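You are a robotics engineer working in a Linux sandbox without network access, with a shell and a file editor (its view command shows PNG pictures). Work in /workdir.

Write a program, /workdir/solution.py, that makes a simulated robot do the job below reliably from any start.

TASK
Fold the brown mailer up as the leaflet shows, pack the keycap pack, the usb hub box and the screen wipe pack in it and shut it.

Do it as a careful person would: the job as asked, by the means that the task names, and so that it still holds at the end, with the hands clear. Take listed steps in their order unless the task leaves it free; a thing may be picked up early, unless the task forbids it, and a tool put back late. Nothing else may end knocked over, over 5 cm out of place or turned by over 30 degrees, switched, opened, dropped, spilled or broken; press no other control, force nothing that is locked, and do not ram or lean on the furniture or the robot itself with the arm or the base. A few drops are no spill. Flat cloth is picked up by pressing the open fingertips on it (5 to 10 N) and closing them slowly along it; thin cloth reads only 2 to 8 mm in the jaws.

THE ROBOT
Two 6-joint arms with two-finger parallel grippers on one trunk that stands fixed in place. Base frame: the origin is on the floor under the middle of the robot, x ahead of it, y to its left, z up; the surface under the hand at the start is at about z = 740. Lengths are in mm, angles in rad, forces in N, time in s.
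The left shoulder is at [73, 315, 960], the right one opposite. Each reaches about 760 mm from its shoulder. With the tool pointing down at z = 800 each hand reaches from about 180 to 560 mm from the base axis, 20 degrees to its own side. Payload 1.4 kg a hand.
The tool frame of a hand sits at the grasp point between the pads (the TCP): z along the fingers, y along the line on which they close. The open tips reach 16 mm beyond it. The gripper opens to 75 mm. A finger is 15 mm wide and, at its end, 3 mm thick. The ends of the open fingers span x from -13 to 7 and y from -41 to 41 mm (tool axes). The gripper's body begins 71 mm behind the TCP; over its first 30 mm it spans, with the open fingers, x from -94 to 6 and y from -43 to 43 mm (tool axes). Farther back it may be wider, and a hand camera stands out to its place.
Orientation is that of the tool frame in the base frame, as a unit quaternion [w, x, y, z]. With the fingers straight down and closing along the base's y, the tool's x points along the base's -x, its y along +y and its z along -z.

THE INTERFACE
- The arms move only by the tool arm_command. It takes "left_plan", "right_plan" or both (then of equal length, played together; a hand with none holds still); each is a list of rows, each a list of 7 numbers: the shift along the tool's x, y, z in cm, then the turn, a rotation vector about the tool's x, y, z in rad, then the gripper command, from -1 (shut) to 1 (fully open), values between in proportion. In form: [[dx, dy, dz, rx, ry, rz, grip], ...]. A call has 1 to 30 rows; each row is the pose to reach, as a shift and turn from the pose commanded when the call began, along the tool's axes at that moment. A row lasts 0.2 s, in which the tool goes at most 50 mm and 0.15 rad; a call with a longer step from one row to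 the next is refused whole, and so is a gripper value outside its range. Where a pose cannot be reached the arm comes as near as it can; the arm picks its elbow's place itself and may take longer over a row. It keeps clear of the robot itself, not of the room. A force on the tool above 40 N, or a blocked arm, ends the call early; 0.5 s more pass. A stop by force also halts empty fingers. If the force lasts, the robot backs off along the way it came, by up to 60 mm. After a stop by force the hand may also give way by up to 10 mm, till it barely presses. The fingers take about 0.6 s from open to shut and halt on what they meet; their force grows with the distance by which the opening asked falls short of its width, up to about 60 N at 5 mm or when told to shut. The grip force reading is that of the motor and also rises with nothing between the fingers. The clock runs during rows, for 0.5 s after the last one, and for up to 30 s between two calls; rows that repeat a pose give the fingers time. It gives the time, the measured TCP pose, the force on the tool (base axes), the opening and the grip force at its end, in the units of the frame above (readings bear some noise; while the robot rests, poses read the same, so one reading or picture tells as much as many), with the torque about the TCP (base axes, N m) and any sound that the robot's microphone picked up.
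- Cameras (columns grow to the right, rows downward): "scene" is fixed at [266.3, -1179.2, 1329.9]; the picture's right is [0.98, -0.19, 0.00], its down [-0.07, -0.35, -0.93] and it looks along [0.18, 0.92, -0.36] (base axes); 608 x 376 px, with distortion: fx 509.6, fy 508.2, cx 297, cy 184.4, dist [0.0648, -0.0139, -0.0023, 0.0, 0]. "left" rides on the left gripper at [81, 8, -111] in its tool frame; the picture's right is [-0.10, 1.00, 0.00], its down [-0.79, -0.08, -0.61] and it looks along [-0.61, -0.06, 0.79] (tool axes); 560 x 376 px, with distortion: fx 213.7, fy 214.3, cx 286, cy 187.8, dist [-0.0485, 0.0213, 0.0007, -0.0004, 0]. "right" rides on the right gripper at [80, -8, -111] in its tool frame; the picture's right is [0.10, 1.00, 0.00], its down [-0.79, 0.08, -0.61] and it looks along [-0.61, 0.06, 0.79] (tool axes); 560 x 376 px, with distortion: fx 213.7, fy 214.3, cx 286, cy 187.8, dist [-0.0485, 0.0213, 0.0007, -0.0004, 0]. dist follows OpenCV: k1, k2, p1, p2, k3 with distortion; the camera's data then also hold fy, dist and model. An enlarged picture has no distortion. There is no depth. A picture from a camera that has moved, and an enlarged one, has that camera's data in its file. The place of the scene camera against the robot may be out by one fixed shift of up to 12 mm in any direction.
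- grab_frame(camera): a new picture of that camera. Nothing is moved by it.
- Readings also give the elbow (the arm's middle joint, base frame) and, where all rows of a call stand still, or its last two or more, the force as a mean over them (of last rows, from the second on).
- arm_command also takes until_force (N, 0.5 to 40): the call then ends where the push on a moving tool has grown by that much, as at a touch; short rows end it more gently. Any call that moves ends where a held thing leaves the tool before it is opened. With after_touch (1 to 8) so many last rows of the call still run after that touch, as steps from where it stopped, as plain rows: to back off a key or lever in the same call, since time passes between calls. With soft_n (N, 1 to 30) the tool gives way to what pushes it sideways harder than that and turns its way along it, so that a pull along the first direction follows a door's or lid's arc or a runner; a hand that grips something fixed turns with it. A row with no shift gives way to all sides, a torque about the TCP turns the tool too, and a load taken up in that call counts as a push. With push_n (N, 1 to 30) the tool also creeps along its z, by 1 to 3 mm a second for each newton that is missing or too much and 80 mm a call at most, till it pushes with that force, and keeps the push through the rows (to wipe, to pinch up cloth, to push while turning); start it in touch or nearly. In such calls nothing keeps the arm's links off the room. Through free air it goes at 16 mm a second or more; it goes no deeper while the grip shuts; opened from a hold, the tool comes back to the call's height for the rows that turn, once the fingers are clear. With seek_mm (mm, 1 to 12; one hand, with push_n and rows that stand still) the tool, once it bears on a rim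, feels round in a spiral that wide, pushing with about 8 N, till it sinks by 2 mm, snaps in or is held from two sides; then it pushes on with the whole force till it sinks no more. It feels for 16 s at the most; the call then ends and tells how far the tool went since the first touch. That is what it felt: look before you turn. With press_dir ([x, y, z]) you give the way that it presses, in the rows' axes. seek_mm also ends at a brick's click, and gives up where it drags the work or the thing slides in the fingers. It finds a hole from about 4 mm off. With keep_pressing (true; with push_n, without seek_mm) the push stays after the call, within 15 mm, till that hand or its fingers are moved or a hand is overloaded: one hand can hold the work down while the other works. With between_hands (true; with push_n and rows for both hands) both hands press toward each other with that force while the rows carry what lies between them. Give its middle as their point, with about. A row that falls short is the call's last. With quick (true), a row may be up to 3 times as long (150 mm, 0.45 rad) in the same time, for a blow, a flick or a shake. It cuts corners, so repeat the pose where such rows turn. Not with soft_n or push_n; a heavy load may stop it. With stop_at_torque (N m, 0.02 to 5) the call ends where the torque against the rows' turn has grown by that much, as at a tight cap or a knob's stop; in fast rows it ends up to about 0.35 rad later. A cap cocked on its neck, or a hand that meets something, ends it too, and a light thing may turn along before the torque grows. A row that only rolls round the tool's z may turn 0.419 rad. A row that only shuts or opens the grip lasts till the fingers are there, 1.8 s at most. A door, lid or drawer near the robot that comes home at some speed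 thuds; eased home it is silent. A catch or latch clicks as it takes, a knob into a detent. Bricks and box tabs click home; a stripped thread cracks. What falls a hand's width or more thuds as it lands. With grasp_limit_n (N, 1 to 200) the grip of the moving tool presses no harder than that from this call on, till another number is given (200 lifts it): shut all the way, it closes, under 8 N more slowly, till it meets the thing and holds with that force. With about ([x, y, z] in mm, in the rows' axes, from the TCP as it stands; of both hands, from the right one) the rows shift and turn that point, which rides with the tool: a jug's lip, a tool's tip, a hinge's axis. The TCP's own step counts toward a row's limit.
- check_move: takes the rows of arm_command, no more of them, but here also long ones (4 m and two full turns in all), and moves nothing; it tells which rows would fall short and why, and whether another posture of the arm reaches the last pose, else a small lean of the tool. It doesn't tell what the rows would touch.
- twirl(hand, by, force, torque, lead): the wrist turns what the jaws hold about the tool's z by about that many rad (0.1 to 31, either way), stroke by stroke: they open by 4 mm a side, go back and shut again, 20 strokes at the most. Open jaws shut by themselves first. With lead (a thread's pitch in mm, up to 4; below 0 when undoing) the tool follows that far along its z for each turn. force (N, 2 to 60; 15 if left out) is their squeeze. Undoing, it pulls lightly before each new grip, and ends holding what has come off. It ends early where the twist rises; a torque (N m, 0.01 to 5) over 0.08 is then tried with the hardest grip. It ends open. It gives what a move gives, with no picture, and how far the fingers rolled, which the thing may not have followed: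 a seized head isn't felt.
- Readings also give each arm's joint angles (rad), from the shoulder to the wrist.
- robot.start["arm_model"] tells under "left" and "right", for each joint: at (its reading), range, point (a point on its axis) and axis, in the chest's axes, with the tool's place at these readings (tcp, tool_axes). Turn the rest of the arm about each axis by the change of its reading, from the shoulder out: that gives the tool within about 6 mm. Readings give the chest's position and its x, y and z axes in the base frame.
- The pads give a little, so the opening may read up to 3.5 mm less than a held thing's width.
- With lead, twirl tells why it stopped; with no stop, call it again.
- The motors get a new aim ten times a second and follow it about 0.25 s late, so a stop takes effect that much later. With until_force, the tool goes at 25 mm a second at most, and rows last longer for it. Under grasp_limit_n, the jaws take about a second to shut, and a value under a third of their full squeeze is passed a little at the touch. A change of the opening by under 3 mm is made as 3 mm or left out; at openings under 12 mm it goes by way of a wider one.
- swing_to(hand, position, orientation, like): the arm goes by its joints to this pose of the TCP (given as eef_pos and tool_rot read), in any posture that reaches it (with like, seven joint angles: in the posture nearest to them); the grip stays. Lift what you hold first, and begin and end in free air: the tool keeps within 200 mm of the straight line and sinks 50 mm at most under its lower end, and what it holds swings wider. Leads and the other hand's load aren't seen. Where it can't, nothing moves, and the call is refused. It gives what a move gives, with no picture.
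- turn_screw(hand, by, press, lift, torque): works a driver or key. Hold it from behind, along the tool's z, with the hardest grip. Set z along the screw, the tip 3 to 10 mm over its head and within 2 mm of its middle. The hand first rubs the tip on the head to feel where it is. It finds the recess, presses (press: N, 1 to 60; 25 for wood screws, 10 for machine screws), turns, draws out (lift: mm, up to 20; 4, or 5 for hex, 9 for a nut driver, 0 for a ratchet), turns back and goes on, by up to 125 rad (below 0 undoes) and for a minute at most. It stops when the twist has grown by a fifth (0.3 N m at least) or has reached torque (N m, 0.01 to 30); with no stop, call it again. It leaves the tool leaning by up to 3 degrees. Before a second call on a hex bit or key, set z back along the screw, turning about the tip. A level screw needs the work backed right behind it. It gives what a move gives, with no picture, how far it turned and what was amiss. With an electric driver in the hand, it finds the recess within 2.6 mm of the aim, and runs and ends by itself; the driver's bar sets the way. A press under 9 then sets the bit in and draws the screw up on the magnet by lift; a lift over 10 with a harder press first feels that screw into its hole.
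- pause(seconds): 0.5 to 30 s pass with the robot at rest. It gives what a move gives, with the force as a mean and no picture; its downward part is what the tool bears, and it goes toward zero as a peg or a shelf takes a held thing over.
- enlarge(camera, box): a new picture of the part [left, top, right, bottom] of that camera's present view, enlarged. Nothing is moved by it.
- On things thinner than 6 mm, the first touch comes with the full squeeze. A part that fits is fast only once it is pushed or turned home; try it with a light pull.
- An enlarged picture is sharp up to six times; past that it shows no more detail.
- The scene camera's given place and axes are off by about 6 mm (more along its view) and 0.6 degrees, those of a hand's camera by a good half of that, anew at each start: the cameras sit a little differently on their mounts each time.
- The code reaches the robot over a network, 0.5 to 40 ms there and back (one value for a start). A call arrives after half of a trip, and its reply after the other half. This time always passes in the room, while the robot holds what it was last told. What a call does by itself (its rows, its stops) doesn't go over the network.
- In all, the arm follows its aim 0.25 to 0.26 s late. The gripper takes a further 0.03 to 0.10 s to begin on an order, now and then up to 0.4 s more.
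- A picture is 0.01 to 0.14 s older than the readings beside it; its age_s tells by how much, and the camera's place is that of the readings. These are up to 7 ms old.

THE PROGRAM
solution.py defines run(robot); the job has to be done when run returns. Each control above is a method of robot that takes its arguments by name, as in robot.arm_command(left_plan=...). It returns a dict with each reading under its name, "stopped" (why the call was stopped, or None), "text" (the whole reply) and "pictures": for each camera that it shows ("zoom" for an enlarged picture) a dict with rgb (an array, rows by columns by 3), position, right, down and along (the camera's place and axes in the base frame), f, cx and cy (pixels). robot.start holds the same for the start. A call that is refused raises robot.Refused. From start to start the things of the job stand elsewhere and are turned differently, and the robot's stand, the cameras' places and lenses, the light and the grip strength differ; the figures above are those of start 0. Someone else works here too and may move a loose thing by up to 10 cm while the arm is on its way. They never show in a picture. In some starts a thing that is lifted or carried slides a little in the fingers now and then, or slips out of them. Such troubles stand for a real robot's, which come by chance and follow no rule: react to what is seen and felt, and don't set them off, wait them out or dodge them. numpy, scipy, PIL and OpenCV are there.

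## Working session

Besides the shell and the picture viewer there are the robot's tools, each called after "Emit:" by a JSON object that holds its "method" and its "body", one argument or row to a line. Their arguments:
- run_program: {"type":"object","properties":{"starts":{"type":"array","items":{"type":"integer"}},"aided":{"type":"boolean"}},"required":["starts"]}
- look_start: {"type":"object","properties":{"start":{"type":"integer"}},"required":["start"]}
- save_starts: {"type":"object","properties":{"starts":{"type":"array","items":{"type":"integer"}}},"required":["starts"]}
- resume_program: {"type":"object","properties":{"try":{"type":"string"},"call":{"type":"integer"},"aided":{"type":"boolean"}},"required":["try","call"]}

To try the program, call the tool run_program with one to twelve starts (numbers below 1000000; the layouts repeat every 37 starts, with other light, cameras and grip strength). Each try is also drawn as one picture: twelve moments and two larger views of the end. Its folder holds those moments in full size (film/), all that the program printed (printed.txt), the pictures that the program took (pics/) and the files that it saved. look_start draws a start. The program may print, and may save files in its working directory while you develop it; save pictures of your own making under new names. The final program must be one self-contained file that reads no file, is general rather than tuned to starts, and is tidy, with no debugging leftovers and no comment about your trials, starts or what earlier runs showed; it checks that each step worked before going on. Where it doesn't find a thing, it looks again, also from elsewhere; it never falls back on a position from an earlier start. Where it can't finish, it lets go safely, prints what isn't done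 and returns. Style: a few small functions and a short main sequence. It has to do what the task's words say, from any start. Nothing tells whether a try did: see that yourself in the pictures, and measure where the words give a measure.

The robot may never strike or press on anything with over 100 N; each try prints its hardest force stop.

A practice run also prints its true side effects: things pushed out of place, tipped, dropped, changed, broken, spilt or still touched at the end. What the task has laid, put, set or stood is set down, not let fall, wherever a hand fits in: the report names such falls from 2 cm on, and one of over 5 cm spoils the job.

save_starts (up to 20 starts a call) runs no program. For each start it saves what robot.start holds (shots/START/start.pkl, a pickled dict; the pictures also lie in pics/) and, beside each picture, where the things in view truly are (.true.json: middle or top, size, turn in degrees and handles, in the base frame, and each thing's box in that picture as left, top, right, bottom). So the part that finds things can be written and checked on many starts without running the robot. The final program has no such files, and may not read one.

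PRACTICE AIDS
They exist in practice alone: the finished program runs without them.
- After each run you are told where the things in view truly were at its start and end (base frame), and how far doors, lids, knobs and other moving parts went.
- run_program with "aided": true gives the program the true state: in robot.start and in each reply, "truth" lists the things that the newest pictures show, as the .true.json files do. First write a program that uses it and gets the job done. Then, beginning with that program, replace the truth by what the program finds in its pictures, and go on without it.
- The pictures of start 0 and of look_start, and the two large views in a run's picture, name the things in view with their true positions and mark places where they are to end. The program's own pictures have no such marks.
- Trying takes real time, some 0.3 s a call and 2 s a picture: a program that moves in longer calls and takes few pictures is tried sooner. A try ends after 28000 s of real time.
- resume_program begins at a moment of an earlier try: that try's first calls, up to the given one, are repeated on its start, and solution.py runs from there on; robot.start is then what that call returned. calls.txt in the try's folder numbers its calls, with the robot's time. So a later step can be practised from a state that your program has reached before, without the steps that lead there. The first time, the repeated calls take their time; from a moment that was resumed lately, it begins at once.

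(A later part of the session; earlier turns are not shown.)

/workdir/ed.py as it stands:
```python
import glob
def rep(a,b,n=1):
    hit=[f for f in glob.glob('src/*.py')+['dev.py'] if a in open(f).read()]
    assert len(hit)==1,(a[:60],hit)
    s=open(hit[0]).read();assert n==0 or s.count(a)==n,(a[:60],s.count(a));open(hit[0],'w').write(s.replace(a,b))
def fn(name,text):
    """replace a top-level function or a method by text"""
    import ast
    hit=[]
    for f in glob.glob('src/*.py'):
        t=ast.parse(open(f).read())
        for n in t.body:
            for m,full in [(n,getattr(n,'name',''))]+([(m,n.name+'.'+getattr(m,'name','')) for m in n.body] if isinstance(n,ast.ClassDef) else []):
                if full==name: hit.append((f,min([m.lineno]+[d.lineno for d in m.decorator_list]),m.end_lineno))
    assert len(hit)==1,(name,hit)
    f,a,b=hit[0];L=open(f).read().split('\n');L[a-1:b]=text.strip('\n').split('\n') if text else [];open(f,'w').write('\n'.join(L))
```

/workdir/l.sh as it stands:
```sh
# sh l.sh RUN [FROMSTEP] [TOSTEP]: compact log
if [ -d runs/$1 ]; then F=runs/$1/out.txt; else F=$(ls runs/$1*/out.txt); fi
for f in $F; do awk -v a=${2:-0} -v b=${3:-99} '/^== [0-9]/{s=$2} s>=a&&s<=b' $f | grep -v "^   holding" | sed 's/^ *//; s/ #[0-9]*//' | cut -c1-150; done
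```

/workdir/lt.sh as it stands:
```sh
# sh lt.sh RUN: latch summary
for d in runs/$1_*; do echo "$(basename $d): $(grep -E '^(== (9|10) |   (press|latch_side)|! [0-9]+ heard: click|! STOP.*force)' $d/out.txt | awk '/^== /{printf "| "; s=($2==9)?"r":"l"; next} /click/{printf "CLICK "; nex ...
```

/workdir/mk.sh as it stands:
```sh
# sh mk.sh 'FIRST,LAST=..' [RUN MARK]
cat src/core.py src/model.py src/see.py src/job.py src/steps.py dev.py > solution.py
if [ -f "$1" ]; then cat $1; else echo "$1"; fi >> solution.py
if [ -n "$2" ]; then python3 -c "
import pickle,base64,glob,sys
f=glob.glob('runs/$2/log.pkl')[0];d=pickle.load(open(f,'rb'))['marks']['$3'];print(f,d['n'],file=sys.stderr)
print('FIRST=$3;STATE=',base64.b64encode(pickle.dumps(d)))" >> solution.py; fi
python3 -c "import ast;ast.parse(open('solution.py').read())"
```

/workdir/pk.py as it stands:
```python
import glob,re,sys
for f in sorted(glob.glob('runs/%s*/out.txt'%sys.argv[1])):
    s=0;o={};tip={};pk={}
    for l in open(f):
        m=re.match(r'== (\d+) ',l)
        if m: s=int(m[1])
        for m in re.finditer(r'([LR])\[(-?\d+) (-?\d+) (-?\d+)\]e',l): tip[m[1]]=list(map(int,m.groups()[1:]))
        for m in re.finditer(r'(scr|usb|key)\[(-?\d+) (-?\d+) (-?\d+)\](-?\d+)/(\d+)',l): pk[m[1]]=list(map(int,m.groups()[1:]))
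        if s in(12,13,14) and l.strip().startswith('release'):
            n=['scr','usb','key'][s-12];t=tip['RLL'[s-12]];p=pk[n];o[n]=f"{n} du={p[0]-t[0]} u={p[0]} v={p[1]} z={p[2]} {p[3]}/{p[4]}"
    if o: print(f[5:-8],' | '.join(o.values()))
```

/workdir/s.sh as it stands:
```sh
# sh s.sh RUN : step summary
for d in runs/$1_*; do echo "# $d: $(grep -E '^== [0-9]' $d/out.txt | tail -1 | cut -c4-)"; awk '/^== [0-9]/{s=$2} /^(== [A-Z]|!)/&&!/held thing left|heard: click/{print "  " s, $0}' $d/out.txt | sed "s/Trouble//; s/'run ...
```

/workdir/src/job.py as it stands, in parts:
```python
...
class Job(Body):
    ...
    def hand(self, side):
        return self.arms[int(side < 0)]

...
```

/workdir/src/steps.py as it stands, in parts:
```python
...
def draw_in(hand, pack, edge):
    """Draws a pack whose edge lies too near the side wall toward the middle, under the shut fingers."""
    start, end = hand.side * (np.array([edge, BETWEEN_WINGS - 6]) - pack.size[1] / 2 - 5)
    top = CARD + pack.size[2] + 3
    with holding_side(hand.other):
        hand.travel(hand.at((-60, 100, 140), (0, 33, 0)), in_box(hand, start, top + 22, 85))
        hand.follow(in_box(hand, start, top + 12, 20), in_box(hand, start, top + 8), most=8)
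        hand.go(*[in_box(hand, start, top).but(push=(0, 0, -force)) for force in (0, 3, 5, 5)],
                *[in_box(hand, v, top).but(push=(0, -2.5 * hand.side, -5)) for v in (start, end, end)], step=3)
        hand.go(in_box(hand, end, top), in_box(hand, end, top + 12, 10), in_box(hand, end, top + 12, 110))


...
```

```bash
cd /workdir; ls runs | tail -3; sh l.sh 101 15 16 | head -40
```

```text
100_start5
100_start9
101_start21
== 15 close the packs up call 555 t=1000
look 0 [392 1 0] a=0.98 err[-0.5 -1.7 -0.2] F=90(91) B=90(91) Lid=-15(-16) T=67(65) lfe=90(90) lbe=90(90) lo=90(90) lt=90(89) li=90(90) lw=89(90) rfe=
look l [393 1 0] a=0.95 err[ 0. -1.7 0.1] Lid=-15(-16)
draw_in L[-44 37 114]e[-1 0 -1]w0 R[-10 -94 66]e[1 -2 -4]w0 B=91 lfe=90 li=90
draw_in L[6 52 33]e[2 -2 1]w0 R[-10 -93 66]e[1 -2 -4]w0 lbe=90 lo=90
draw_in L[1 35 25]e[-3 -5 1]w0 R[-10 -93 65]e[1 -2 -5]w0 scr[7 -46 11]3/0 key[-1 43 12]2/0
draw_in L[-56 24 128]e[0 1 1]w0 R[-10 -93 66]e[1 -2 -4]w0 B=90 scr[7 -46 11]2/0 usb[0 -1 12]2/0 key[-1 42 12]2/0
look 0 [392 1 0] a=0.98 err[-0.5 -1.8 -0.5] B=90(91) T=67(65)
== 16 shut the lid call 577 t=1034
look 0 [392 1 0] a=0.98 err[-0.5 -2.1 -0.7] F=90(91) Lid=-15(-16)
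look l [393 1 0] a=0.95 err[ 0.4 -2. -0.1] F=90(91) Lid=-15(-16)
lower_lid L[90 13 213]e[-1 -2 -5]w46 R[-12 -94 65]e[0 -3 -5]w0 M[0 2 0]
lower_lid L[-35 14 82]e[0 -1 -1]w46 B=91 F=90 Lid=68 T=109
lower_lid L[-34 13 74]e[11 -2 0]w49 Lid=86 T=93
lower_lid L[-43 18 98]e[2 3 0]w49 T=94
shut L[-29 17 66]e[1 2 -3]w20f10 F=89 Lid=92 T=88
wait L[-29 17 66]e[1 2 -3]w20
shut L[-28 18 109]e[2 3 0]w20
look 0 [392 0 0] a=0.97 err[-0.3 -2.4 -0.5] F=91(89) B=91(91) Lid=104(92) T=90(88)
== END call 611 t=1093
```

```bash
cd /workdir && cat > e.py <<'E'
from ed import *
rep("BETWEEN_WINGS - 6]","BETWEEN_WINGS - 4]")
rep("-2.5 * hand.side, -5)","-2 * hand.side, -5)")
E
python3 e.py && sh mk.sh 'LAST=16'
```

```text
(no output)
```

Emit:
{"method": "run_program", "body": {
  "starts": [23,30,31,32,33,34,36,13],
  "aided": true
}}

```text
start 23: the program ran to its end; ended at 1192 s after 671 calls; force stops 0; side effects: none; picture: runs/102_start23/film.png
truly, at the start (base frame, mm): brown mailer middle [244.0, 30.0, 741.0], turned -92.0 degrees; keycap pack middle [443.0, 276.0, 749.0], turned 10.0 degrees; brown mailer inside top [248.0, 30.0, 743.0], turned -92.0 degrees; usb hub box middle [230.0, 393.0, 749.0], turned 49.0 degrees; screen wipe pack middle [319.0, -311.0, 748.0], turned 65.0 degrees; brown mailer right outer wall middle [241.0, -95.0, 741.0], turned to -0.0 degrees (shut 90.0, open 0.0); brown mailer right back ear middle [327.0, -88.0, 741.0], turned to 0.0 degrees (shut 90.0, open 0.0); brown mailer back wall middle [332.0, 27.0, 741.0], turned to -0.0 degrees (shut 90.0, open 0.0); brown mailer right wall top middle [239.0, -130.0, 741.0], turned to 0.0 degrees (shut 90.0, open 0.0); brown mailer right front ear middle [154.0, -82.0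, 741.0], turned to -0.0 degrees (shut 90.0, open 0.0); brown mailer front wall middle [157.0, 33.0, 741.0], turned to -0.0 degrees (shut 90.0, open 0.0); brown mailer right inner wall middle [238.0, -164.0, 741.0], turned to 0.0 degrees (shut 90.0, open 0.0); brown mailer right lid wing middle [416.0, -81.0, 741.0], turned to 0.0 degrees (shut 90.0, open 0.0); brown mailer left wall top middle [249.0, 190.0, 741.0], turned to 0.0 degrees (shut 90.0, open 0.0); brown mailer lid middle [419.0, 25.0, 741.0], turned to -0.0 degrees (shut 90.0, open 0.0); brown mailer left outer wall middle [248.0, 155.0, 741.0], turned to -0.0 degrees (shut 90.0, open 0.0)
truly, at the end (base frame, mm): brown mailer middle [377.0, -2.0, 741.0], turned -90.0 degrees; brown mailer left wall top middle [376.0, 88.0, 805.0], turned to 89.5 degrees (shut 90.0, open 0.0); brown mailer right wall top middle [377.0, -92.0, 805.0], turned to 89.5 degrees (shut 90.0, open 0.0); brown mailer right outer wall middle [377.0, -96.0, 773.0], turned to 89.6 degrees (shut 90.0, open 0.0); brown mailer left outer wall middle [376.0, 91.0, 773.0], turned to 89.6 degrees (shut 90.0, open 0.0); brown mailer right inner wall middle [377.0, -89.0, 774.0], turned to 89.9 degrees (shut 90.0, open 0.0); brown mailer left inner wall middle [376.0, 84.0, 774.0], turned to 89.8 degrees (shut 90.0, open 0.0); brown mailer lid middle [377.0, -2.0, 802.0], turned to 91.4 degrees (shut 90.0, open 0.0); brown mailer front wall middle [320.0, -2.0, 773.0], turned to 89.4 degrees (shut 90.0, open 0.0); leaflet middle [669.0, -349.0, 873.0], turned -83.0 degrees
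truly, parts that move: brown mailer right outer wall turns from 90 (shut) to 0 (open) degrees: -0 at the start, -0.1 to 90.4 on the way, 89.6 at the end; brown mailer right back ear turns from 90 (shut) to 0 (open) degrees: 0 at the start, -16.9 to 141.5 on the way, 89.6 at the end; brown mailer back wall turns from 90 (shut) to 0 (open) degrees: -0 at the start, -0 to 91.2 on the way, 91.2 at the end; brown mailer right wall top turns from 90 (shut) to 0 (open) degrees: 0 at the start, -0.3 to 90.6 on the way, 89.5 at the end; brown mailer right front ear turns from 90 (shut) to 0 (open) degrees: -0 at the start, -9.8 to 143.1 on the way, 89.5 at the end; brown mailer front wall turns from 90 (shut) to 0 (open) degrees: -0 at the start, -0 to 139.7 on the way, 89.4 at the end; brown mailer right inner wall turns from 90 (shut) to 0 (open) degrees: 0 at the start, -0.1 to 106.8 on the way, 89.9 at the end; brown mailer right lid wing turns from 90 (shut) to 0 (open) degrees: 0 at the start, -1 to 162.8 on the way, 89.1 at the end

start 30: the program ran to its end; ended at 1259 s after 727 calls; force stops 0; side effects: none; picture: runs/102_start30/film.png
truly, at the start (base frame, mm): brown mailer middle [451.0, -116.0, 741.0], turned -68.0 degrees; keycap pack middle [369.0, 294.0, 749.0], turned 120.0 degrees; brown mailer inside top [454.0, -115.0, 743.0], turned -68.0 degrees; usb hub box middle [550.0, 187.0, 749.0], turned 81.0 degrees; screen wipe pack middle [390.0, -384.0, 748.0], turned -22.0 degrees; brown mailer left inner wall middle [378.0, 64.0, 741.0], turned to 0.0 degrees (shut 90.0, open 0.0); brown mailer left wall top middle [390.0, 32.0, 741.0], turned to 0.0 degrees (shut 90.0, open 0.0); brown mailer left outer wall middle [404.0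, -1.0, 741.0], turned to -0.0 degrees (shut 90.0, open 0.0); brown mailer left front ear middle [327.0, -42.0, 741.0], turned to -0.0 degrees (shut 90.0, open 0.0); brown mailer left back ear middle [488.0, 23.0, 741.0], turned to 0.0 degrees (shut 90.0, open 0.0); brown mailer front wall middle [369.0, -149.0, 741.0], turned to 0.0 degrees (shut 90.0, open 0.0); brown mailer right front ear middle [413.0, -255.0, 741.0], turned to -0.0 degrees (shut 90.0, open 0.0); brown mailer left lid wing middle [573.0, 47.0, 741.0], turned to 0.0 degrees (shut 90.0, open 0.0); brown mailer back wall middle [532.0, -83.0, 741.0], turned to -0.0 degrees (shut 90.0, open 0.0); brown mailer right outer wall middle [497.0, -232.0, 741.0], turned to -0.0 degrees (shut 90.0, open 0.0); brown mailer right wall top middle [511.0, -265.0, 741.0], turned to 0.0 degrees (shut 90.0, open 0.0)
truly, at the end (base frame, mm): brown mailer middle [394.0, -1.0, 741.0], turned -88.0 degrees; keycap pack middle [395.0, 48.0, 752.0], turned -178.0 degrees; usb hub box middle [398.0, -5.0, 752.0], turned 5.0 degrees; brown mailer right wall top middle [397.0, -92.0, 805.0], turned to 89.1 degrees (shut 90.0, open 0.0); brown mailer left wall top middle [390.0, 89.0, 805.0], turned to 90.1 degrees (shut 90.0, open 0.0); brown mailer right outer wall middle [397.0, -95.0, 773.0], turned to 89.6 degrees (shut 90.0, open 0.0); brown mailer left outer wall middle [390.0, 92.0, 773.0], turned to 89.6 degrees (shut 90.0, open 0.0); brown mailer right inner wall middle [397.0, -88.0, 774.0], turned to 90.3 degrees (shut 90.0, open 0.0); brown mailer right lid wing middle [398.0, -82.0, 779.0], turned to 92.7 degrees (shut 90.0, open 0.0); brown mailer left lid wing middle [392.0, 81.0, 779.0], turned to 89.7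 degrees (shut 90.0, open 0.0); brown mailer left inner wall middle [390.0, 85.0, 774.0], turned to 89.3 degrees (shut 90.0, open 0.0); brown mailer lid middle [394.0, -1.0, 802.0], turned to 91.5 degrees (shut 90.0, open 0.0); brown mailer tuck flap middle [340.0, -4.0, 772.0], turned to 88.1 degrees (shut 90.0, open 0.0); brown mailer front wall middle [337.0, -4.0, 773.0], turned to 89.4 degrees (shut 90.0, open 0.0); brown mailer back wall middle [450.0, 1.0, 773.0], turned to 90.9 degrees (shut 90.0, open 0.0)
truly, parts that move: brown mailer left inner wall turns from 90 (shut) to 0 (open) degrees: 0 at the start, 0 to 105.9 on the way, 89.3 at the end; brown mailer left wall top turns from 90 (shut) to 0 (open) degrees: 0 at the start, 0 to 90.8 on the way, 90.1 at the end; brown mailer left outer wall turns from 90 (shut) to 0 (open) degrees: -0 at the start, -0 to 90.4 on the way, 89.6 at the end; brown mailer left front ear turns from 90 (shut) to 0 (open) degrees: -0 at the start, -15.4 to 146.9 on the way, 89.5 at the end; brown mailer left back ear turns from 90 (shut) to 0 (open) degrees: 0 at the start, -13.3 to 148.3 on the way, 89.5 at the end; brown mailer front wall turns from 90 (shut) to 0 (open) degrees: 0 at the start, 0 to 142.2 on the way, 89.4 at the end; brown mailer right front ear turns from 90 (shut) to 0 (open) degrees: -0 at the start, -15.4 to 142.8 on the way, 89.5 at the end; brown mailer left lid wing turns from 90 (shut) to 0 (open) degrees: 0 at the start, -0.1 to 165.3 on the way, 89.7 at the end

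start 31: the program ran to its end; ended at 1219 s after 673 calls; force stops 0; side effects: none; picture: runs/102_start31/film.png
truly, at the start (base frame, mm): brown mailer middle [413.0, 28.0, 741.0], turned -104.0 degrees; keycap pack middle [355.0, 322.0, 749.0], turned -61.0 degrees; brown mailer inside top [417.0, 27.0, 743.0], turned -104.0 degrees; usb hub box middle [489.0, 380.0, 749.0], turned -112.0 degrees; screen wipe pack middle [314.0, -271.0, 748.0], turned 34.0 degrees; brown mailer right front ear middle [301.0, -62.0, 741.0], turned to -0.0 degrees (shut 90.0, open 0.0); brown mailer right outer wall middle [382.0, -93.0, 741.0], turned to -0.0 degrees (shut 90.0, open 0.0); brown mailer right wall top middle [373.0, -127.0, 741.0], turned to 0.0 degrees (shut 90.0, open 0.0); brown mailer right inner wall middle [365.0, -160.0, 741.0], turned to 0.0 degrees (shut 90.0, open 0.0); brown mailer front wall middle [328.0, 50.0, 741.0], turned to 0.0 degrees (shut 90.0, open 0.0); brown mailer right back ear middle [468.0, -105.0, 741.0], turned to 0.0 degrees (shut 90.0, open 0.0); brown mailer left front ear middle [358.0, 161.0, 741.0], turned to -0.0 degrees (shut 90.0, open 0.0); brown mailer back wall middle [499.0, 6.0, 741.0], turned to -0.0 degrees (shut 90.0, open 0.0); brown mailer left inner wall middle [461.0, 216.0, 741.0], turned to 0.0 degrees (shut 90.0, open 0.0); brown mailer left wall top middle [453.0, 183.0, 741.0], turned to 0.0 degrees (shut 90.0, open 0.0); brown mailer left outer wall middle [444.0, 149.0, 741.0], turned to -0.0 degrees (shut 90.0, open 0.0)
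truly, at the end (base frame, mm): brown mailer middle [406.0, -17.0, 741.0], turned -93.0 degrees; brown mailer right wall top middle [400.0, -107.0, 805.0], turned to 89.8 degrees (shut 90.0, open 0.0); brown mailer left wall top middle [411.0, 73.0, 804.0], turned to 90.5 degrees (shut 90.0, open 0.0); brown mailer right outer wall middle [400.0, -110.0, 773.0], turned to 89.6 degrees (shut 90.0, open 0.0); brown mailer left outer wall middle [411.0, 76.0, 773.0], turned to 89.6 degrees (shut 90.0, open 0.0); brown mailer right inner wall middle [400.0, -103.0, 774.0], turned to 89.6 degrees (shut 90.0, open 0.0); brown mailer left inner wall middle [411.0, 69.0, 773.0], turned to 88.9 degrees (shut 90.0, open 0.0); brown mailer lid middle [406.0, -17.0, 802.0], turned to 91.4 degrees (shut 90.0, open 0.0); brown mailer front wall middle [349.0, -14.0, 773.0], turned to 89.4 degrees (shut 90.0, open 0.0); leaflet middle [750.0, -281.0, 873.0], turned -109.0 degrees
truly, parts that move: brown mailer right front ear turns from 90 (shut) to 0 (open) degrees: -0 at the start, -13.5 to 142.9 on the way, 89.5 at the end; brown mailer right outer wall turns from 90 (shut) to 0 (open) degrees: -0 at the start, -0.1 to 90.4 on the way, 89.6 at the end; brown mailer right wall top turns from 90 (shut) to 0 (open) degrees: 0 at the start, -1.6 to 90.4 on the way, 89.8 at the end; brown mailer right inner wall turns from 90 (shut) to 0 (open) degrees: 0 at the start, -1.5 to 106.5 on the way, 89.6 at the end; brown mailer front wall turns from 90 (shut) to 0 (open) degrees: 0 at the start, 0 to 141.4 on the way, 89.4 at the end; brown mailer right back ear turns from 90 (shut) to 0 (open) degrees: 0 at the start, -15 to 148.8 on the way, 89.5 at the end; brown mailer left front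 ear turns from 90 (shut) to 0 (open) degrees: -0 at the start, -13.5 to 143.1 on the way, 89.5 at the end; brown mailer back wall turns from 90 (shut) to 0 (open) degrees: -0 at the start, -0 to 92.4 on the way, 91.2 at the end

start 32: the program ran to its end; ended at 1104 s after 617 calls; force stops 0; side effects: none; picture: runs/102_start32/film.png
truly, at the start (base frame, mm): brown mailer middle [426.0, -71.0, 741.0], turned -68.0 degrees; keycap pack middle [303.0, 219.0, 749.0], turned -98.0 degrees; brown mailer inside top [429.0, -70.0, 743.0], turned -68.0 degrees; usb hub box middle [566.0, 328.0, 749.0], turned 76.0 degrees; screen wipe pack middle [400.0, -458.0, 748.0], turned -153.0 degrees; brown mailer right front ear middle [389.0, -210.0, 741.0], turned to -0.0 degrees (shut 90.0, open 0.0); brown mailer front wall middle [344.0, -104.0, 741.0], turned to 0.0 degrees (shut 90.0, open 0.0); brown mailer right outer wall middle [473.0, -187.0, 741.0], turned to -0.0 degrees (shut 90.0, open 0.0); brown mailer right wall top middle [486.0, -219.0, 741.0], turned to 0.0 degrees (shut 90.0, open 0.0); brown mailer left inner wall middle [352.0, 109.0, 741.0], turned to 0.0 degrees (shut 90.0, open 0.0); brown mailer right inner wall middle [499.0, -251.0, 741.0], turned to 0.0 degrees (shut 90.0, open 0.0); brown mailer left wall top middle [365.0, 77.0, 741.0], turned to 0.0 degrees (shut 90.0, open 0.0); brown mailer left front ear middle [302.0, 2.0, 741.0], turned to -0.0 degrees (shut 90.0, open 0.0); brown mailer right back ear middle [549.0, -145.0, 741.0], turned to 0.0 degrees (shut 90.0, open 0.0); brown mailer left outer wall middle [378.0, 45.0, 741.0], turned to -0.0 degrees (shut 90.0, open 0.0); brown mailer back wall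 middle [507.0, -38.0, 741.0], turned to -0.0 degrees (shut 90.0, open 0.0)
truly, at the end (base frame, mm): brown mailer middle [390.0, -6.0, 741.0], turned -89.0 degrees; brown mailer left wall top middle [388.0, 84.0, 805.0], turned to 90.2 degrees (shut 90.0, open 0.0); brown mailer right wall top middle [392.0, -96.0, 805.0], turned to 90.1 degrees (shut 90.0, open 0.0); brown mailer left outer wall middle [388.0, 87.0, 773.0], turned to 89.6 degrees (shut 90.0, open 0.0); brown mailer right outer wall middle [392.0, -100.0, 773.0], turned to 89.6 degrees (shut 90.0, open 0.0); brown mailer left inner wall middle [388.0, 80.0, 774.0], turned to 89.1 degrees (shut 90.0, open 0.0); brown mailer right inner wall middle [392.0, -93.0, 774.0], turned to 89.3 degrees (shut 90.0, open 0.0); brown mailer lid middle [391.0, -6.0, 802.0], turned to 91.5 degrees (shut 90.0, open 0.0); brown mailer front wall middle [334.0, -7.0, 773.0], turned to 89.5 degrees (shut 90.0, open 0.0)
truly, parts that move: brown mailer right front ear turns from 90 (shut) to 0 (open) degrees: -0 at the start, -14.8 to 144 on the way, 89.5 at the end; brown mailer front wall turns from 90 (shut) to 0 (open) degrees: 0 at the start, 0 to 142.1 on the way, 89.5 at the end; brown mailer right outer wall turns from 90 (shut) to 0 (open) degrees: -0 at the start, -0.1 to 90.4 on the way, 89.6 at the end; brown mailer right wall top turns from 90 (shut) to 0 (open) degrees: 0 at the start, -0.3 to 91.2 on the way, 90.1 at the end; brown mailer left inner wall turns from 90 (shut) to 0 (open) degrees: 0 at the start, 0 to 104.4 on the way, 89.1 at the end; brown mailer right inner wall turns from 90 (shut) to 0 (open) degrees: 0 at the start, 0 to 107.1 on the way, 89.3 at the end; brown mailer left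 wall top turns from 90 (shut) to 0 (open) degrees: 0 at the start, 0 to 91 on the way, 90.2 at the end; brown mailer left front ear turns from 90 (shut) to 0 (open) degrees: -0 at the start, -14.8 to 142.6 on the way, 89.5 at the end

start 33: the program ran to its end; ended at 1124 s after 624 calls; force stops 0; side effects: none; picture: runs/102_start33/film.png
truly, at the start (base frame, mm): brown mailer middle [302.0, 63.0, 741.0], turned -104.0 degrees; keycap pack middle [471.0, 281.0, 749.0], turned -146.0 degrees; brown mailer inside top [305.0, 62.0, 743.0], turned -104.0 degrees; usb hub box middle [298.0, 453.0, 749.0], turned -16.0 degrees; screen wipe pack middle [274.0, -289.0, 748.0], turned 171.0 degrees; brown mailer right outer wall middle [271.0, -58.0, 741.0], turned to -0.0 degrees (shut 90.0, open 0.0); brown mailer right wall top middle [262.0, -92.0, 741.0], turned to 0.0 degrees (shut 90.0, open 0.0); brown mailer left inner wall middle [349.0, 251.0, 741.0], turned to 0.0 degrees (shut 90.0, open 0.0); brown mailer right front ear middle [189.0, -27.0, 741.0], turned to -0.0 degrees (shut 90.0, open 0.0); brown mailer right back ear middle [357.0, -70.0, 741.0], turned to 0.0 degrees (shut 90.0, open 0.0); brown mailer right inner wall middle [254.0, -125.0, 741.0], turned to 0.0 degrees (shut 90.0, open 0.0); brown mailer front wall middle [217.0, 85.0, 741.0], turned to 0.0 degrees (shut 90.0, open 0.0); brown mailer left wall top middle [341.0, 218.0, 741.0], turned to 0.0 degrees (shut 90.0, open 0.0); brown mailer back wall middle [387.0, 41.0, 741.0], turned to -0.0 degrees (shut 90.0, open 0.0); brown mailer left outer wall middle [332.0, 184.0, 741.0], turned to -0.0 degrees (shut 90.0, open 0.0); brown mailer left front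 ear middle [246.0, 196.0, 741.0], turned to -0.0 degrees (shut 90.0, open 0.0)
truly, at the end (base frame, mm): brown mailer middle [375.0, -4.0, 741.0], turned -93.0 degrees; brown mailer right wall top middle [370.0, -95.0, 805.0], turned to 89.8 degrees (shut 90.0, open 0.0); brown mailer left wall top middle [379.0, 86.0, 804.0], turned to 90.6 degrees (shut 90.0, open 0.0); brown mailer right outer wall middle [370.0, -98.0, 773.0], turned to 89.6 degrees (shut 90.0, open 0.0); brown mailer right inner wall middle [370.0, -91.0, 774.0], turned to 89.5 degrees (shut 90.0, open 0.0); brown mailer left outer wall middle [379.0, 89.0, 773.0], turned to 89.6 degrees (shut 90.0, open 0.0); brown mailer left inner wall middle [379.0, 82.0, 773.0], turned to 88.7 degrees (shut 90.0, open 0.0); brown mailer lid middle [375.0, -4.0, 802.0], turned to 91.5 degrees (shut 90.0, open 0.0); brown mailer front wall middle [318.0, -2.0, 773.0], turned to 89.5 degrees (shut 90.0, open 0.0); leaflet middle [661.0, -332.0, 873.0], turned -95.0 degrees
truly, parts that move: brown mailer right outer wall turns from 90 (shut) to 0 (open) degrees: -0 at the start, -0.1 to 90.4 on the way, 89.6 at the end; brown mailer right wall top turns from 90 (shut) to 0 (open) degrees: 0 at the start, -0.9 to 90.2 on the way, 89.8 at the end; brown mailer left inner wall turns from 90 (shut) to 0 (open) degrees: 0 at the start, 0 to 103 on the way, 88.7 at the end; brown mailer right front ear turns from 90 (shut) to 0 (open) degrees: -0 at the start, -12.7 to 140 on the way, 89.5 at the end; brown mailer right back ear turns from 90 (shut) to 0 (open) degrees: 0 at the start, -17.6 to 148.4 on the way, 89.5 at the end; brown mailer right inner wall turns from 90 (shut) to 0 (open) degrees: 0 at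 the start, -0.9 to 103.2 on the way, 89.5 at the end; brown mailer front wall turns from 90 (shut) to 0 (open) degrees: 0 at the start, 0 to 141 on the way, 89.5 at the end; brown mailer left wall top turns from 90 (shut) to 0 (open) degrees: 0 at the start, 0 to 91.3 on the way, 90.6 at the end

start 34: the program ran to its end; ended at 1118 s after 600 calls; force stops 0; side effects: none; picture: runs/102_start34/film.png
truly, at the start (base frame, mm): brown mailer middle [484.0, 17.0, 741.0], turned -62.0 degrees; keycap pack middle [434.0, 484.0, 749.0], turned -12.0 degrees; brown mailer inside top [488.0, 19.0, 743.0], turned -62.0 degrees; usb hub box middle [556.0, 374.0, 749.0], turned -171.0 degrees; screen wipe pack middle [499.0, -349.0, 748.0], turned -117.0 degrees; brown mailer left inner wall middle [392.0, 188.0, 741.0], turned to 0.0 degrees (shut 90.0, open 0.0); brown mailer left wall top middle [408.0, 158.0, 741.0], turned to 0.0 degrees (shut 90.0, open 0.0); brown mailer left outer wall middle [425.0, 127.0, 741.0], turned to -0.0 degrees (shut 90.0, open 0.0); brown mailer left front ear middle [353.0, 77.0, 741.0], turned to -0.0 degrees (shut 90.0, open 0.0); brown mailer left back ear middle [506.0, 160.0, 741.0], turned to 0.0 degrees (shut 90.0, open 0.0); brown mailer front wall middle [407.0, -24.0, 741.0], turned to 0.0 degrees (shut 90.0, open 0.0); brown mailer right front ear middle [463.0, -125.0, 741.0], turned to -0.0 degrees (shut 90.0, open 0.0); brown mailer left lid wing middle [588.0, 193.0, 741.0], turned to 0.0 degrees (shut 90.0, open 0.0); brown mailer back wall middle [562.0, 59.0, 741.0], turned to -0.0 degrees (shut 90.0, open 0.0); brown mailer right outer wall middle [544.0, -93.0, 741.0], turned to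 -0.0 degrees (shut 90.0, open 0.0); brown mailer lid middle [638.0, 100.0, 741.0], turned to -0.0 degrees (shut 90.0, open 0.0)
truly, at the end (base frame, mm): brown mailer middle [397.0, 0.0, 741.0], turned -89.0 degrees; brown mailer right wall top middle [398.0, -90.0, 805.0], turned to 89.6 degrees (shut 90.0, open 0.0); brown mailer left wall top middle [396.0, 90.0, 805.0], turned to 90.3 degrees (shut 90.0, open 0.0); brown mailer right outer wall middle [398.0, -94.0, 773.0], turned to 89.6 degrees (shut 90.0, open 0.0); brown mailer left outer wall middle [396.0, 93.0, 773.0], turned to 89.6 degrees (shut 90.0, open 0.0); brown mailer right inner wall middle [398.0, -87.0, 774.0], turned to 89.7 degrees (shut 90.0, open 0.0); brown mailer left inner wall middle [396.0, 86.0, 773.0], turned to 89.0 degrees (shut 90.0, open 0.0); brown mailer lid middle [398.0, 0.0, 802.0], turned to 91.5 degrees (shut 90.0, open 0.0); brown mailer front wall middle [340.0, -1.0, 773.0], turned to 89.5 degrees (shut 90.0, open 0.0); leaflet middle [803.0, -269.0, 873.0], turned -84.0 degrees
truly, parts that move: brown mailer left inner wall turns from 90 (shut) to 0 (open) degrees: 0 at the start, 0 to 108 on the way, 89 at the end; brown mailer left wall top turns from 90 (shut) to 0 (open) degrees: 0 at the start, 0 to 90.9 on the way, 90.3 at the end; brown mailer left outer wall turns from 90 (shut) to 0 (open) degrees: -0 at the start, -0 to 90.4 on the way, 89.6 at the end; brown mailer left front ear turns from 90 (shut) to 0 (open) degrees: -0 at the start, -13.9 to 140.7 on the way, 89.5 at the end; brown mailer left back ear turns from 90 (shut) to 0 (open) degrees: 0 at the start, -14.1 to 144.6 on the way, 89.5 at the end; brown mailer front wall turns from 90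 (shut) to 0 (open) degrees: 0 at the start, 0 to 141.6 on the way, 89.5 at the end; brown mailer right front ear turns from 90 (shut) to 0 (open) degrees: -0 at the start, -13.9 to 142.7 on the way, 89.5 at the end; brown mailer left lid wing turns from 90 (shut) to 0 (open) degrees: 0 at the start, -0.1 to 168.8 on the way, 91.9 at the end

start 36: the program ran to its end; ended at 1148 s after 636 calls; force stops 0; side effects: none; picture: runs/102_start36/film.png
truly, at the start (base frame, mm): brown mailer middle [399.0, 17.0, 741.0], turned -81.0 degrees; keycap pack middle [319.0, 364.0, 749.0], turned -158.0 degrees; brown mailer inside top [403.0, 17.0, 743.0], turned -81.0 degrees; usb hub box middle [352.0, 497.0, 749.0], turned -47.0 degrees; screen wipe pack middle [378.0, -368.0, 748.0], turned -28.0 degrees; brown mailer left inner wall middle [367.0, 208.0, 741.0], turned to 0.0 degrees (shut 90.0, open 0.0); brown mailer right front ear middle [332.0, -111.0, 741.0], turned to -0.0 degrees (shut 90.0, open 0.0); brown mailer left wall top middle [373.0, 174.0, 741.0], turned to 0.0 degrees (shut 90.0, open 0.0); brown mailer front wall middle [312.0, 2.0, 741.0], turned to 0.0 degrees (shut 90.0, open 0.0); brown mailer left outer wall middle [378.0, 140.0, 741.0], turned to -0.0 degrees (shut 90.0, open 0.0); brown mailer right outer wall middle [420.0, -107.0, 741.0], turned to -0.0 degrees (shut 90.0, open 0.0); brown mailer left front ear middle [295.0, 116.0, 741.0], turned to -0.0 degrees (shut 90.0, open 0.0); brown mailer right wall top middle [425.0, -141.0, 741.0], turned to 0.0 degrees (shut 90.0, open 0.0); brown mailer right inner wall middle [431.0, -175.0, 741.0], turned to 0.0 degrees (shut 90.0, open 0.0); brown mailer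 left back ear middle [465.0, 144.0, 741.0], turned to 0.0 degrees (shut 90.0, open 0.0); brown mailer right back ear middle [503.0, -82.0, 741.0], turned to 0.0 degrees (shut 90.0, open 0.0)
truly, at the end (base frame, mm): brown mailer middle [412.0, -1.0, 741.0], turned -91.0 degrees; keycap pack middle [415.0, 49.0, 752.0], turned -179.0 degrees; brown mailer inside top [416.0, -1.0, 743.0], turned -91.0 degrees; usb hub box middle [416.0, -3.0, 752.0], turned 1.0 degrees; brown mailer right wall top middle [410.0, -92.0, 805.0], turned to 88.8 degrees (shut 90.0, open 0.0); brown mailer left wall top middle [414.0, 89.0, 804.0], turned to 90.9 degrees (shut 90.0, open 0.0); brown mailer right outer wall middle [410.0, -95.0, 773.0], turned to 89.6 degrees (shut 90.0, open 0.0); brown mailer right front ear middle [379.0, -91.0, 772.0], turned to 89.5 degrees (shut 90.0, open 0.0); brown mailer left outer wall middle [414.0, 92.0, 773.0], turned to 89.6 degrees (shut 90.0, open 0.0); brown mailer right inner wall middle [410.0, -88.0, 774.0], turned to 90.6 degrees (shut 90.0, open 0.0); brown mailer right lid wing middle [412.0, -83.0, 779.0], turned to 90.8 degrees (shut 90.0, open 0.0); brown mailer left front ear middle [383.0, 89.0, 772.0], turned to 89.5 degrees (shut 90.0, open 0.0); brown mailer left lid wing middle [415.0, 80.0, 779.0], turned to 91.5 degrees (shut 90.0, open 0.0); brown mailer left inner wall middle [414.0, 85.0, 773.0], turned to 88.4 degrees (shut 90.0, open 0.0); brown mailer right back ear middle [441.0, -92.0, 771.0], turned to 89.5 degrees (shut 90.0, open 0.0); brown mailer lid middle [413.0, -1.0, 802.0], turned to 91.4 degrees (shut 90.0, open 0.0)
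truly, parts that move: brown mailer left inner wall turns from 90 (shut) to 0 (open) degrees: 0 at the start, 0 to 101.1 on the way, 88.4 at the end; brown mailer right front ear turns from 90 (shut) to 0 (open) degrees: -0 at the start, -11.4 to 143.5 on the way, 89.5 at the end; brown mailer left wall top turns from 90 (shut) to 0 (open) degrees: 0 at the start, 0 to 91.4 on the way, 90.9 at the end; brown mailer front wall turns from 90 (shut) to 0 (open) degrees: 0 at the start, 0 to 140.4 on the way, 89.4 at the end; brown mailer left outer wall turns from 90 (shut) to 0 (open) degrees: -0 at the start, -0 to 90.4 on the way, 89.6 at the end; brown mailer right outer wall turns from 90 (shut) to 0 (open) degrees: -0 at the start, -0.1 to 90.4 on the way, 89.6 at the end; brown mailer left front ear turns from 90 (shut) to 0 (open) degrees: -0 at the start, -11.4 to 144.5 on the way, 89.5 at the end; brown mailer right wall top turns from 90 (shut) to 0 (open) degrees: 0 at the start, -0.3 to 89.7 on the way, 88.8 at the end

start 13: the program ran to its end; ended at 1106 s after 605 calls; force stops 0; side effects: none; picture: runs/102_start13/film.png
truly, at the start (base frame, mm): brown mailer middle [252.0, 142.0, 741.0], turned -108.0 degrees; keycap pack middle [276.0, 456.0, 749.0], turned 101.0 degrees; brown mailer inside top [256.0, 141.0, 743.0], turned -108.0 degrees; usb hub box middle [453.0, 468.0, 749.0], turned 100.0 degrees; screen wipe pack middle [282.0, -236.0, 748.0], turned -68.0 degrees; brown mailer right back ear middle [298.0, 6.0, 741.0], turned to 0.0 degrees (shut 90.0, open 0.0); brown mailer right outer wall middle [212.0, 24.0, 741.0], turned to -0.0 degrees (shut 90.0, open 0.0); brown mailer right wall top middle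 [201.0, -10.0, 741.0], turned to 0.0 degrees (shut 90.0, open 0.0); brown mailer back wall middle [336.0, 114.0, 741.0], turned to -0.0 degrees (shut 90.0, open 0.0); brown mailer right inner wall middle [191.0, -42.0, 741.0], turned to 0.0 degrees (shut 90.0, open 0.0); brown mailer right lid wing middle [384.0, -13.0, 741.0], turned to 0.0 degrees (shut 90.0, open 0.0); brown mailer right front ear middle [133.0, 60.0, 741.0], turned to -0.0 degrees (shut 90.0, open 0.0); brown mailer lid middle [417.0, 87.0, 741.0], turned to -0.0 degrees (shut 90.0, open 0.0); brown mailer front wall middle [169.0, 170.0, 741.0], turned to 0.0 degrees (shut 90.0, open 0.0); brown mailer left inner wall middle [313.0, 326.0, 741.0], turned to 0.0 degrees (shut 90.0, open 0.0); brown mailer left wall top middle [302.0, 294.0, 741.0], turned to 0.0 degrees (shut 90.0, open 0.0)
truly, at the end (base frame, mm): brown mailer middle [405.0, -3.0, 741.0], turned -95.0 degrees; brown mailer left wall top middle [412.0, 87.0, 805.0], turned to 90.2 degrees (shut 90.0, open 0.0); brown mailer right wall top middle [397.0, -93.0, 805.0], turned to 89.2 degrees (shut 90.0, open 0.0); brown mailer left outer wall middle [412.0, 90.0, 773.0], turned to 89.6 degrees (shut 90.0, open 0.0); brown mailer right outer wall middle [397.0, -97.0, 773.0], turned to 89.6 degrees (shut 90.0, open 0.0); brown mailer left inner wall middle [411.0, 83.0, 774.0], turned to 89.2 degrees (shut 90.0, open 0.0); brown mailer right inner wall middle [398.0, -89.0, 774.0], turned to 90.1 degrees (shut 90.0, open 0.0); brown mailer lid middle [405.0, -3.0, 802.0], turned to 91.5 degrees (shut 90.0, open 0.0); brown mailer front wall middle [348.0, 1.0, 773.0], turned to 89.4 degrees (shut 90.0, open 0.0); leaflet middle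 [703.0, -253.0, 873.0], turned -82.0 degrees
truly, parts that move: brown mailer right back ear turns from 90 (shut) to 0 (open) degrees: 0 at the start, -13.2 to 144.2 on the way, 89.5 at the end; brown mailer right outer wall turns from 90 (shut) to 0 (open) degrees: -0 at the start, -0 to 90.4 on the way, 89.6 at the end; brown mailer right wall top turns from 90 (shut) to 0 (open) degrees: 0 at the start, -0.3 to 90 on the way, 89.2 at the end; brown mailer back wall turns from 90 (shut) to 0 (open) degrees: -0 at the start, -0 to 91.4 on the way, 91.2 at the end; brown mailer right inner wall turns from 90 (shut) to 0 (open) degrees: 0 at the start, 0 to 106.4 on the way, 90.1 at the end; brown mailer right lid wing turns from 90 (shut) to 0 (open) degrees: 0 at the start, -1.2 to 168.2 on the way, 92.6 at the end; brown mailer right front ear turns from 90 (shut) to 0 (open) degrees: -0 at the start, -9.9 to 146.3 on the way, 89.5 at the end; brown mailer lid turns from 90 (shut) to 0 (open) degrees: -0 at the start, -27.3 to 91.5 on the way, 91.5 at the end
```

```bash
cd /workdir; sh s.sh 102; python3 pk.py 102; cat wg.py; python3 wg.py 102; grep -c draw_in runs/102*/out.txt; sh lt.sh 102 | head -30
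```

```text
# runs/102_start13: 16 shut the lid call 571 t=1047
 1   16 END call 605 t=1106
# runs/102_start23: 16 shut the lid call 637 t=1133
 1   16 END call 671 t=1192
# runs/102_start30: 16 shut the lid call 693 t=1200
 1   16 END call 727 t=1259
# runs/102_start31: 16 shut the lid call 639 t=1159
 1   16 END call 673 t=1219
# runs/102_start32: 16 shut the lid call 583 t=1045
 1   16 END call 617 t=1104
# runs/102_start33: 16 shut the lid call 590 t=1065
 1   16 END call 624 t=1124
# runs/102_start34: 16 shut the lid call 566 t=1058
 1   16 END call 600 t=1118
# runs/102_start36: 16 shut the lid call 602 t=1089
 1   4 RETRY (the lid did not come off the table) [raise_back:1058]
 1   16 END call 636 t=1148
102_start13 scr du=0 u=4 v=-36 z=11 3/0 | usb du=8 u=9 v=8 z=12 3/0 | key du=6 u=12 v=53 z=12 -1/0
102_start23 scr du=8 u=10 v=-39 z=11 1/0 | usb du=-1 u=2 v=8 z=12 1/0 | key du=-1 u=3 v=54 z=12 2/0
102_start30 scr du=10 u=15 v=-38 z=11 1/0 | usb du=1 u=3 v=5 z=12 1/0 | key du=-1 u=2 v=48 z=12 0/0
102_start31 scr du=4 u=5 v=-37 z=11 2/0 | usb du=7 u=7 v=10 z=12 2/0 | key du=4 u=12 v=53 z=12 0/0
102_start32 scr du=-2 u=2 v=-38 z=11 0/0 | usb du=2 u=6 v=4 z=12 0/0 | key du=-6 u=-1 v=50 z=12 1/0
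102_start33 scr du=2 u=5 v=-38 z=11 2/0 | usb du=4 u=7 v=6 z=12 1/0 | key du=4 u=8 v=52 z=12 0/0
102_start34 scr du=0 u=4 v=-37 z=11 1/0 | usb du=-1 u=2 v=8 z=12 -1/0 | key du=5 u=9 v=50 z=12 0/0
102_start36 scr du=3 u=7 v=-41 z=11 0/0 | usb du=-3 u=1 v=7 z=12 2/0 | key du=-4 u=1 v=48 z=12 2/0
import pickle,glob,sys,numpy as np
for f in sorted(sum((glob.glob('runs/%s*/log.pkl'%a) for a in sys.argv[1:]),[])):
    d=pickle.load(open(f,'rb'))['marks']
    if '16' not in d: continue
    L=[e for e in pickle.load(open(f,'rb'))['log'] if e['n']>d['15']['n']];T=L[1]['T'];m=T['brown mailer'];a=np.radians(m['yaw']+90)
    v=[round(float((np.array(T[k]['centre'][:2])-m['centre'][:2])@[-np.sin(a),np.cos(a)])) for k in('screen wipe pack','usb hub box','keycap pack')]
    E=d['16']['T']
    print(f[5:-8],'w',[round(T['%s lid wing'%s]['now']) for s in('right','left')],'T',round(T['tuck flap']['now']),'v',v,'edges',v[0]-25,v[2]+22.5,'end',[round(E[k]['now']) for k in('lid','tuck flap','right lid wing','left lid wing','right wall top','left wall top')])
102_start13 w [93, 92] T 57 v [-47, -2, 51] edges -72 73.5 end [-11, 57, 93, 92, 89, 90]
102_start23 w [89, 91] T 63 v [-51, -6, 53] edges -76 75.5 end [-13, 63, 89, 91, 90, 90]
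102_start30 w [93, 90] T 65 v [-48, -3, 49] edges -73 71.5 end [-16, 65, 93, 90, 89, 90]
102_start31 w [91, 91] T 64 v [-46, 0, 53] edges -71 75.5 end [-14, 64, 91, 91, 90, 90]
102_start32 w [90, 91] T 65 v [-48, -2, 51] edges -73 73.5 end [-16, 65, 90, 91, 90, 90]
102_start33 w [90, 91] T 63 v [-47, -1, 51] edges -72 73.5 end [-14, 63, 90, 91, 90, 91]
102_start34 w [92, 92] T 63 v [-49, -4, 50] edges -74 72.5 end [-14, 63, 92, 92, 90, 90]
102_start36 w [91, 92] T 62 v [-47, -2, 50] edges -72 72.5 end [-12, 62, 91, 92, 89, 91]
runs/102_start13/out.txt:0
runs/102_start23/out.txt:4
runs/102_start30/out.txt:0
runs/102_start31/out.txt:12
runs/102_start32/out.txt:4
runs/102_start33/out.txt:0
runs/102_start34/out.txt:0
runs/102_start36/out.txt:0
102_start13: | 71/173.9 74/180.1 CLICK 84/179.3 86/179.3 90/180.4 90/180.3 89/179.3 | 70/174.6 73/180.2 CLICK 91/180.3 91/180.3 90/179.7 90/179.7 90/179.3 
102_start23: | 70/176.0 73/180.2 CLICK 85/179.3 86/179.3 91/180.4 90/180.1 90/179.4 | 70/175.4 75/180.2 CLICK 85/179.3 88/179.4 90/180.3 90/180.3 90/179.4 
102_start30: | 71/173.7 73/180.2 CLICK 87/179.7 88/179.7 90/180.4 90/180.4 89/179.3 | 70/175.4 CLICK 81/180.4 90/180.4 90/180.4 91/180.4 91/180.4 90/179.4 
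102_start31: | 72/173.2 74/180.2 CLICK 90/180.4 90/179.9 90/180.2 90/180.2 90/179.3 | 72/172.2 69/178.5 70/178.4 70/178.3 CLICK 87/180.4 90/180.4 91/180.4 91/180.4 91/180.4 91/180.4 91/179.4 
102_start32: | 71/173.2 73/180.1 CLICK 86/179.3 87/179.4 91/180.4 91/180.4 90/179.3 | 70/174.5 76/180.2 CLICK 91/180.3 91/180.3 91/180.4 91/180.4 90/179.4 
102_start33: | 71/173.8 77/180.2 CLICK 88/179.3 90/179.4 90/179.8 90/179.9 90/179.4 | 70/173.5 79/180.4 CLICK 91/180.2 91/180.2 91/180.4 91/180.4 91/179.4 
102_start34: | 71/173.0 73/180.2 CLICK 90/180.4 90/180.2 91/180.4 90/180.3 90/179.3 | 71/173.3 72/180.1 CLICK 88/179.4 89/179.3 91/180.4 91/180.4 90/179.3 
102_start36: | 72/174.1 78/180.3 CLICK 89/180.1 89/180.1 90/180.4 90/180.4 89/179.4 | 71/172.5 CLICK 81/180.4 91/179.7 91/179.7 91/180.0 91/180.0 91/179.3 
```

```bash
cd /workdir && sh l.sh 102_start31 14 15 | tail -32; sh l.sh 102_start23 15 15;  sh l.sh 102_start32 15 15; sh l.sh 102_start36 4 4 | head -30
```

```text
locate keycap True [322 360 3] err[ 7.2  0.5 -1. ]
locate keycap True [321 360 3] err[ 6.2  1.1 -1.1]
take L[-65 359 10]e[0 0 0]w73 R[-30 -151 198]e[-1 -1 -2]w0 M[1 1 0] B=90
take L[-64 360 10]e[0 0 0]w46
wait L[-64 360 10]e[0 0 0]w44
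put_in L[-62 361 51]e[2 1 1]w44 R[-12 -91 66]e[-2 0 -4]w0 key[-70 360 51]3/0
put_in L[-23 50 78]e[-2 4 -4]w44 R[-12 -91 66]e[-2 1 -4]w0 B=91 key[-19 49 78]1/16
put_in L[4 55 33]e[0 -1 -1]w44 key[8 55 33]1/15
put_in L[7 47 27]e[3 0 3]w44 usb[9 3 12]2/0 key[11 48 26]1/14
release L[8 50 27]e[4 2 3]w50 scr[5 -45 11]4/0 usb[9 1 12]3/0 key[12 53 12]-0/0
put_in L[-58 22 120]e[-2 -5 -4]w51 B=90
look 0 [393 2 1] a=0.98 err[-1.1 -0.4 -0.3] F=91(90) B=90(91) Lid=-13(-14) T=65(64)
== 15 close the packs up call 581 t=1060
look 0 [393 2 1] a=0.98 err[-1.1 -0.4 -0.2] T=65(64)
look l [392 2 1] a=0.96 err[-2.1 -0. -0.3] Lid=-14(-14) T=65(64)
draw_in L[-44 36 111]e[-2 2 -4]w0 R[-11 -93 66]e[-2 -1 -4]w0 M[2 0 0] B=91
draw_in L[3 50 32]e[-1 0 0]w0
draw_in L[4 48 24]e[0 5 0]w0
draw_in L[-56 24 125]e[0 0 -2]w0 B=90 key[13 52 12]1/0
look 0 [393 2 1] a=0.98 err[-0.9 -0.4 -0.4] B=90(91) Lid=-13(-14) T=65(64)
look l [392 2 1] a=0.96 err[-2. -0.4 -0.7] B=90(90) Lid=-14(-14)
draw_in L[-44 36 111]e[-2 3 -4]w0 R[-9 -92 66]e[-1 0 -4]w0 M[2 0 1] B=91
draw_in L[2 51 29]e[-2 0 -3]w0
draw_in L[3 48 24]e[-1 6 0]w0 R[-9 -92 66]e[0 0 -4]w0
draw_in L[-57 23 126]e[-1 -1 -1]w0 B=90
look 0 [393 2 1] a=0.98 err[-0.9 -0.3 -0.3] F=91(90) B=91(91) Lid=-14(-14)
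look l [392 2 1] a=0.96 err[-2. 0.1 -0.6] B=91(90) Lid=-15(-14) T=66(64)
draw_in L[-45 36 111]e[-2 2 -4]w0 R[-9 -93 66]e[0 -1 -4]w0 M[2 0 1] B=91
draw_in L[3 52 30]e[-1 2 -2]w0
draw_in L[3 49 24]e[-1 6 0]w0 R[-8 -93 66]e[0 -1 -4]w0
draw_in L[-55 24 125]e[1 -1 -1]w0 R[-9 -93 66]e[0 -1 -4]w0 B=90
look 0 [393 2 1] a=0.98 err[-0.7 -0.6 -0.5] B=91(91) Lid=-14(-14) T=66(64)
== 15 close the packs up call 615 t=1098
look 0 [388 1 0] a=0.98 err[-1.4 -0.6 -0.2] Lid=-13(-13) T=66(63)
look l [388 2 0] a=0.96 err[-1.4 -0. -0.3] T=66(63)
draw_in L[-41 33 113]e[1 1 -2]w0 R[-13 -92 65]e[-3 0 -5]w0 M[1 0 0] B=91
draw_in L[3 50 32]e[-1 1 0]w0
draw_in L[2 47 24]e[-2 4 0]w0 R[-12 -92 65]e[-2 0 -5]w0
draw_in L[-54 23 127]e[2 -1 0]w0 R[-12 -92 65]e[-3 0 -5]w0 B=90
look 0 [388 2 0] a=0.97 err[-1.2 -0.1 -0.2] F=90(91) Lid=-13(-13) T=67(63)
== 15 close the packs up call 561 t=1010
look 0 [393 3 0] a=0.94 err[ 0.6 0.8 -0.2] F=90(91) Lid=-16(-16) T=65(65)
look l [393 2 0] a=0.86 err[ 1.1 -0.1 -0.3] Lid=-18(-16) T=63(65)
draw_in L[-43 33 116]e[-1 1 0]w0 R[-12 -92 67]e[-2 -1 -3]w0 M[-1 0 0] B=91
draw_in L[3 49 31]e[-1 1 -1]w0
draw_in L[3 48 24]e[-1 6 0]w0
draw_in L[-55 22 129]e[1 -2 3]w0 B=90
look 0 [393 4 1] a=0.93 err[1.4 1.4 0.1] F=90(91) B=91(91) Lid=-17(-16) T=64(65)
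== 4 raise the lid call 58 t=72
look 0 [377 17 11] a=0.99 err[ 0. 1.6 -0.1]
slide L[-19 125 14]e[1 0 0]w0 R[-23 -125 12]e[-3 0 -2]w0 M[0 -2 0]
slide L[-38 127 5]e[2 0 -1]w0 R[-41 -124 5]e[-2 -1 -1]w0 M[-16 -4 -1]
slide L[-34 124 47]e[6 -3 1]w0 R[-33 -122 49]e[6 1 3]w0
look 0 [362 15 10] a=0.99 err[ 0.6 2. -0.1]
look l [362 15 10] a=0.98 err[ 0.6 2. -0.1]
pry L[196 90 31]e[0 0 0]w64 R[-9 -38 3]e[-4 -3 -3]w0
pry L[193 93 5]e[-1 3 0]w64f10 R[-8 -38 3]e[-3 -3 -3]w0
pry L[185 88 6]e[-1 1 0]w65 R[-9 -38 3]e[-4 -3 -3]w0
pry L[184 88 6]e[-2 1 0]w65
pry L[98 86 79]e[-38 0 -31]w64 B=3
wait L[97 87 78]e[-38 0 -32]w64 R[-8 -38 3]e[-3 -3 -3]w0
pry L[183 91 75]e[-3 -3 1]w64 R[-9 -37 3]e[-4 -2 -3]w0
look l [362 16 10] a=0.98 err[0.9 2.7 0.6] B=3(3)
== RETRY Trouble('the lid did not come off the table') ['raise_back:1058']
let_go L[-28 149 202]e[-1 0 0]w0 R[-9 -38 3]e[-4 -2 -3]w0 M[-1 -3 -1]
let_go L[-28 149 202]e[0 0 0]w0 R[-8 -40 171]e[2 -2 1]w20 M[-3 -3 -1] B=4
let_go R[-9 -40 171]e[0 -2 1]w20
look 0 [359 15 10] a=0.99 err[-0.3 1.9 0.1]
look 0 [359 15 10] a=0.99 err[-0.3 1.9 0.1]
look l [358 16 10] a=0.98 err[-0.8 2.7 -0. ]
pry L[197 91 29]e[1 1 -2]w65 R[-4 -39 4]e[1 -3 -2]w0 M[1 -3 0]
pry L[194 92 5]e[0 2 -1]w65f8 B=2
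pry L[187 87 6]e[1 1 0]w65 B=1
pry L[186 87 6]e[0 0 0]w65
pry L[134 87 106]e[-2 1 -4]w65 B=40 lw=10 Lid=13
wait L[133 87 106]e[-2 1 -3]w65
pry L[185 93 74]e[-1 0 -1]w65 B=16 lw=1 Lid=0
look l [360 17 10] a=0.97 err[ 0.8 4.4 -0.1] B=16(16)
```

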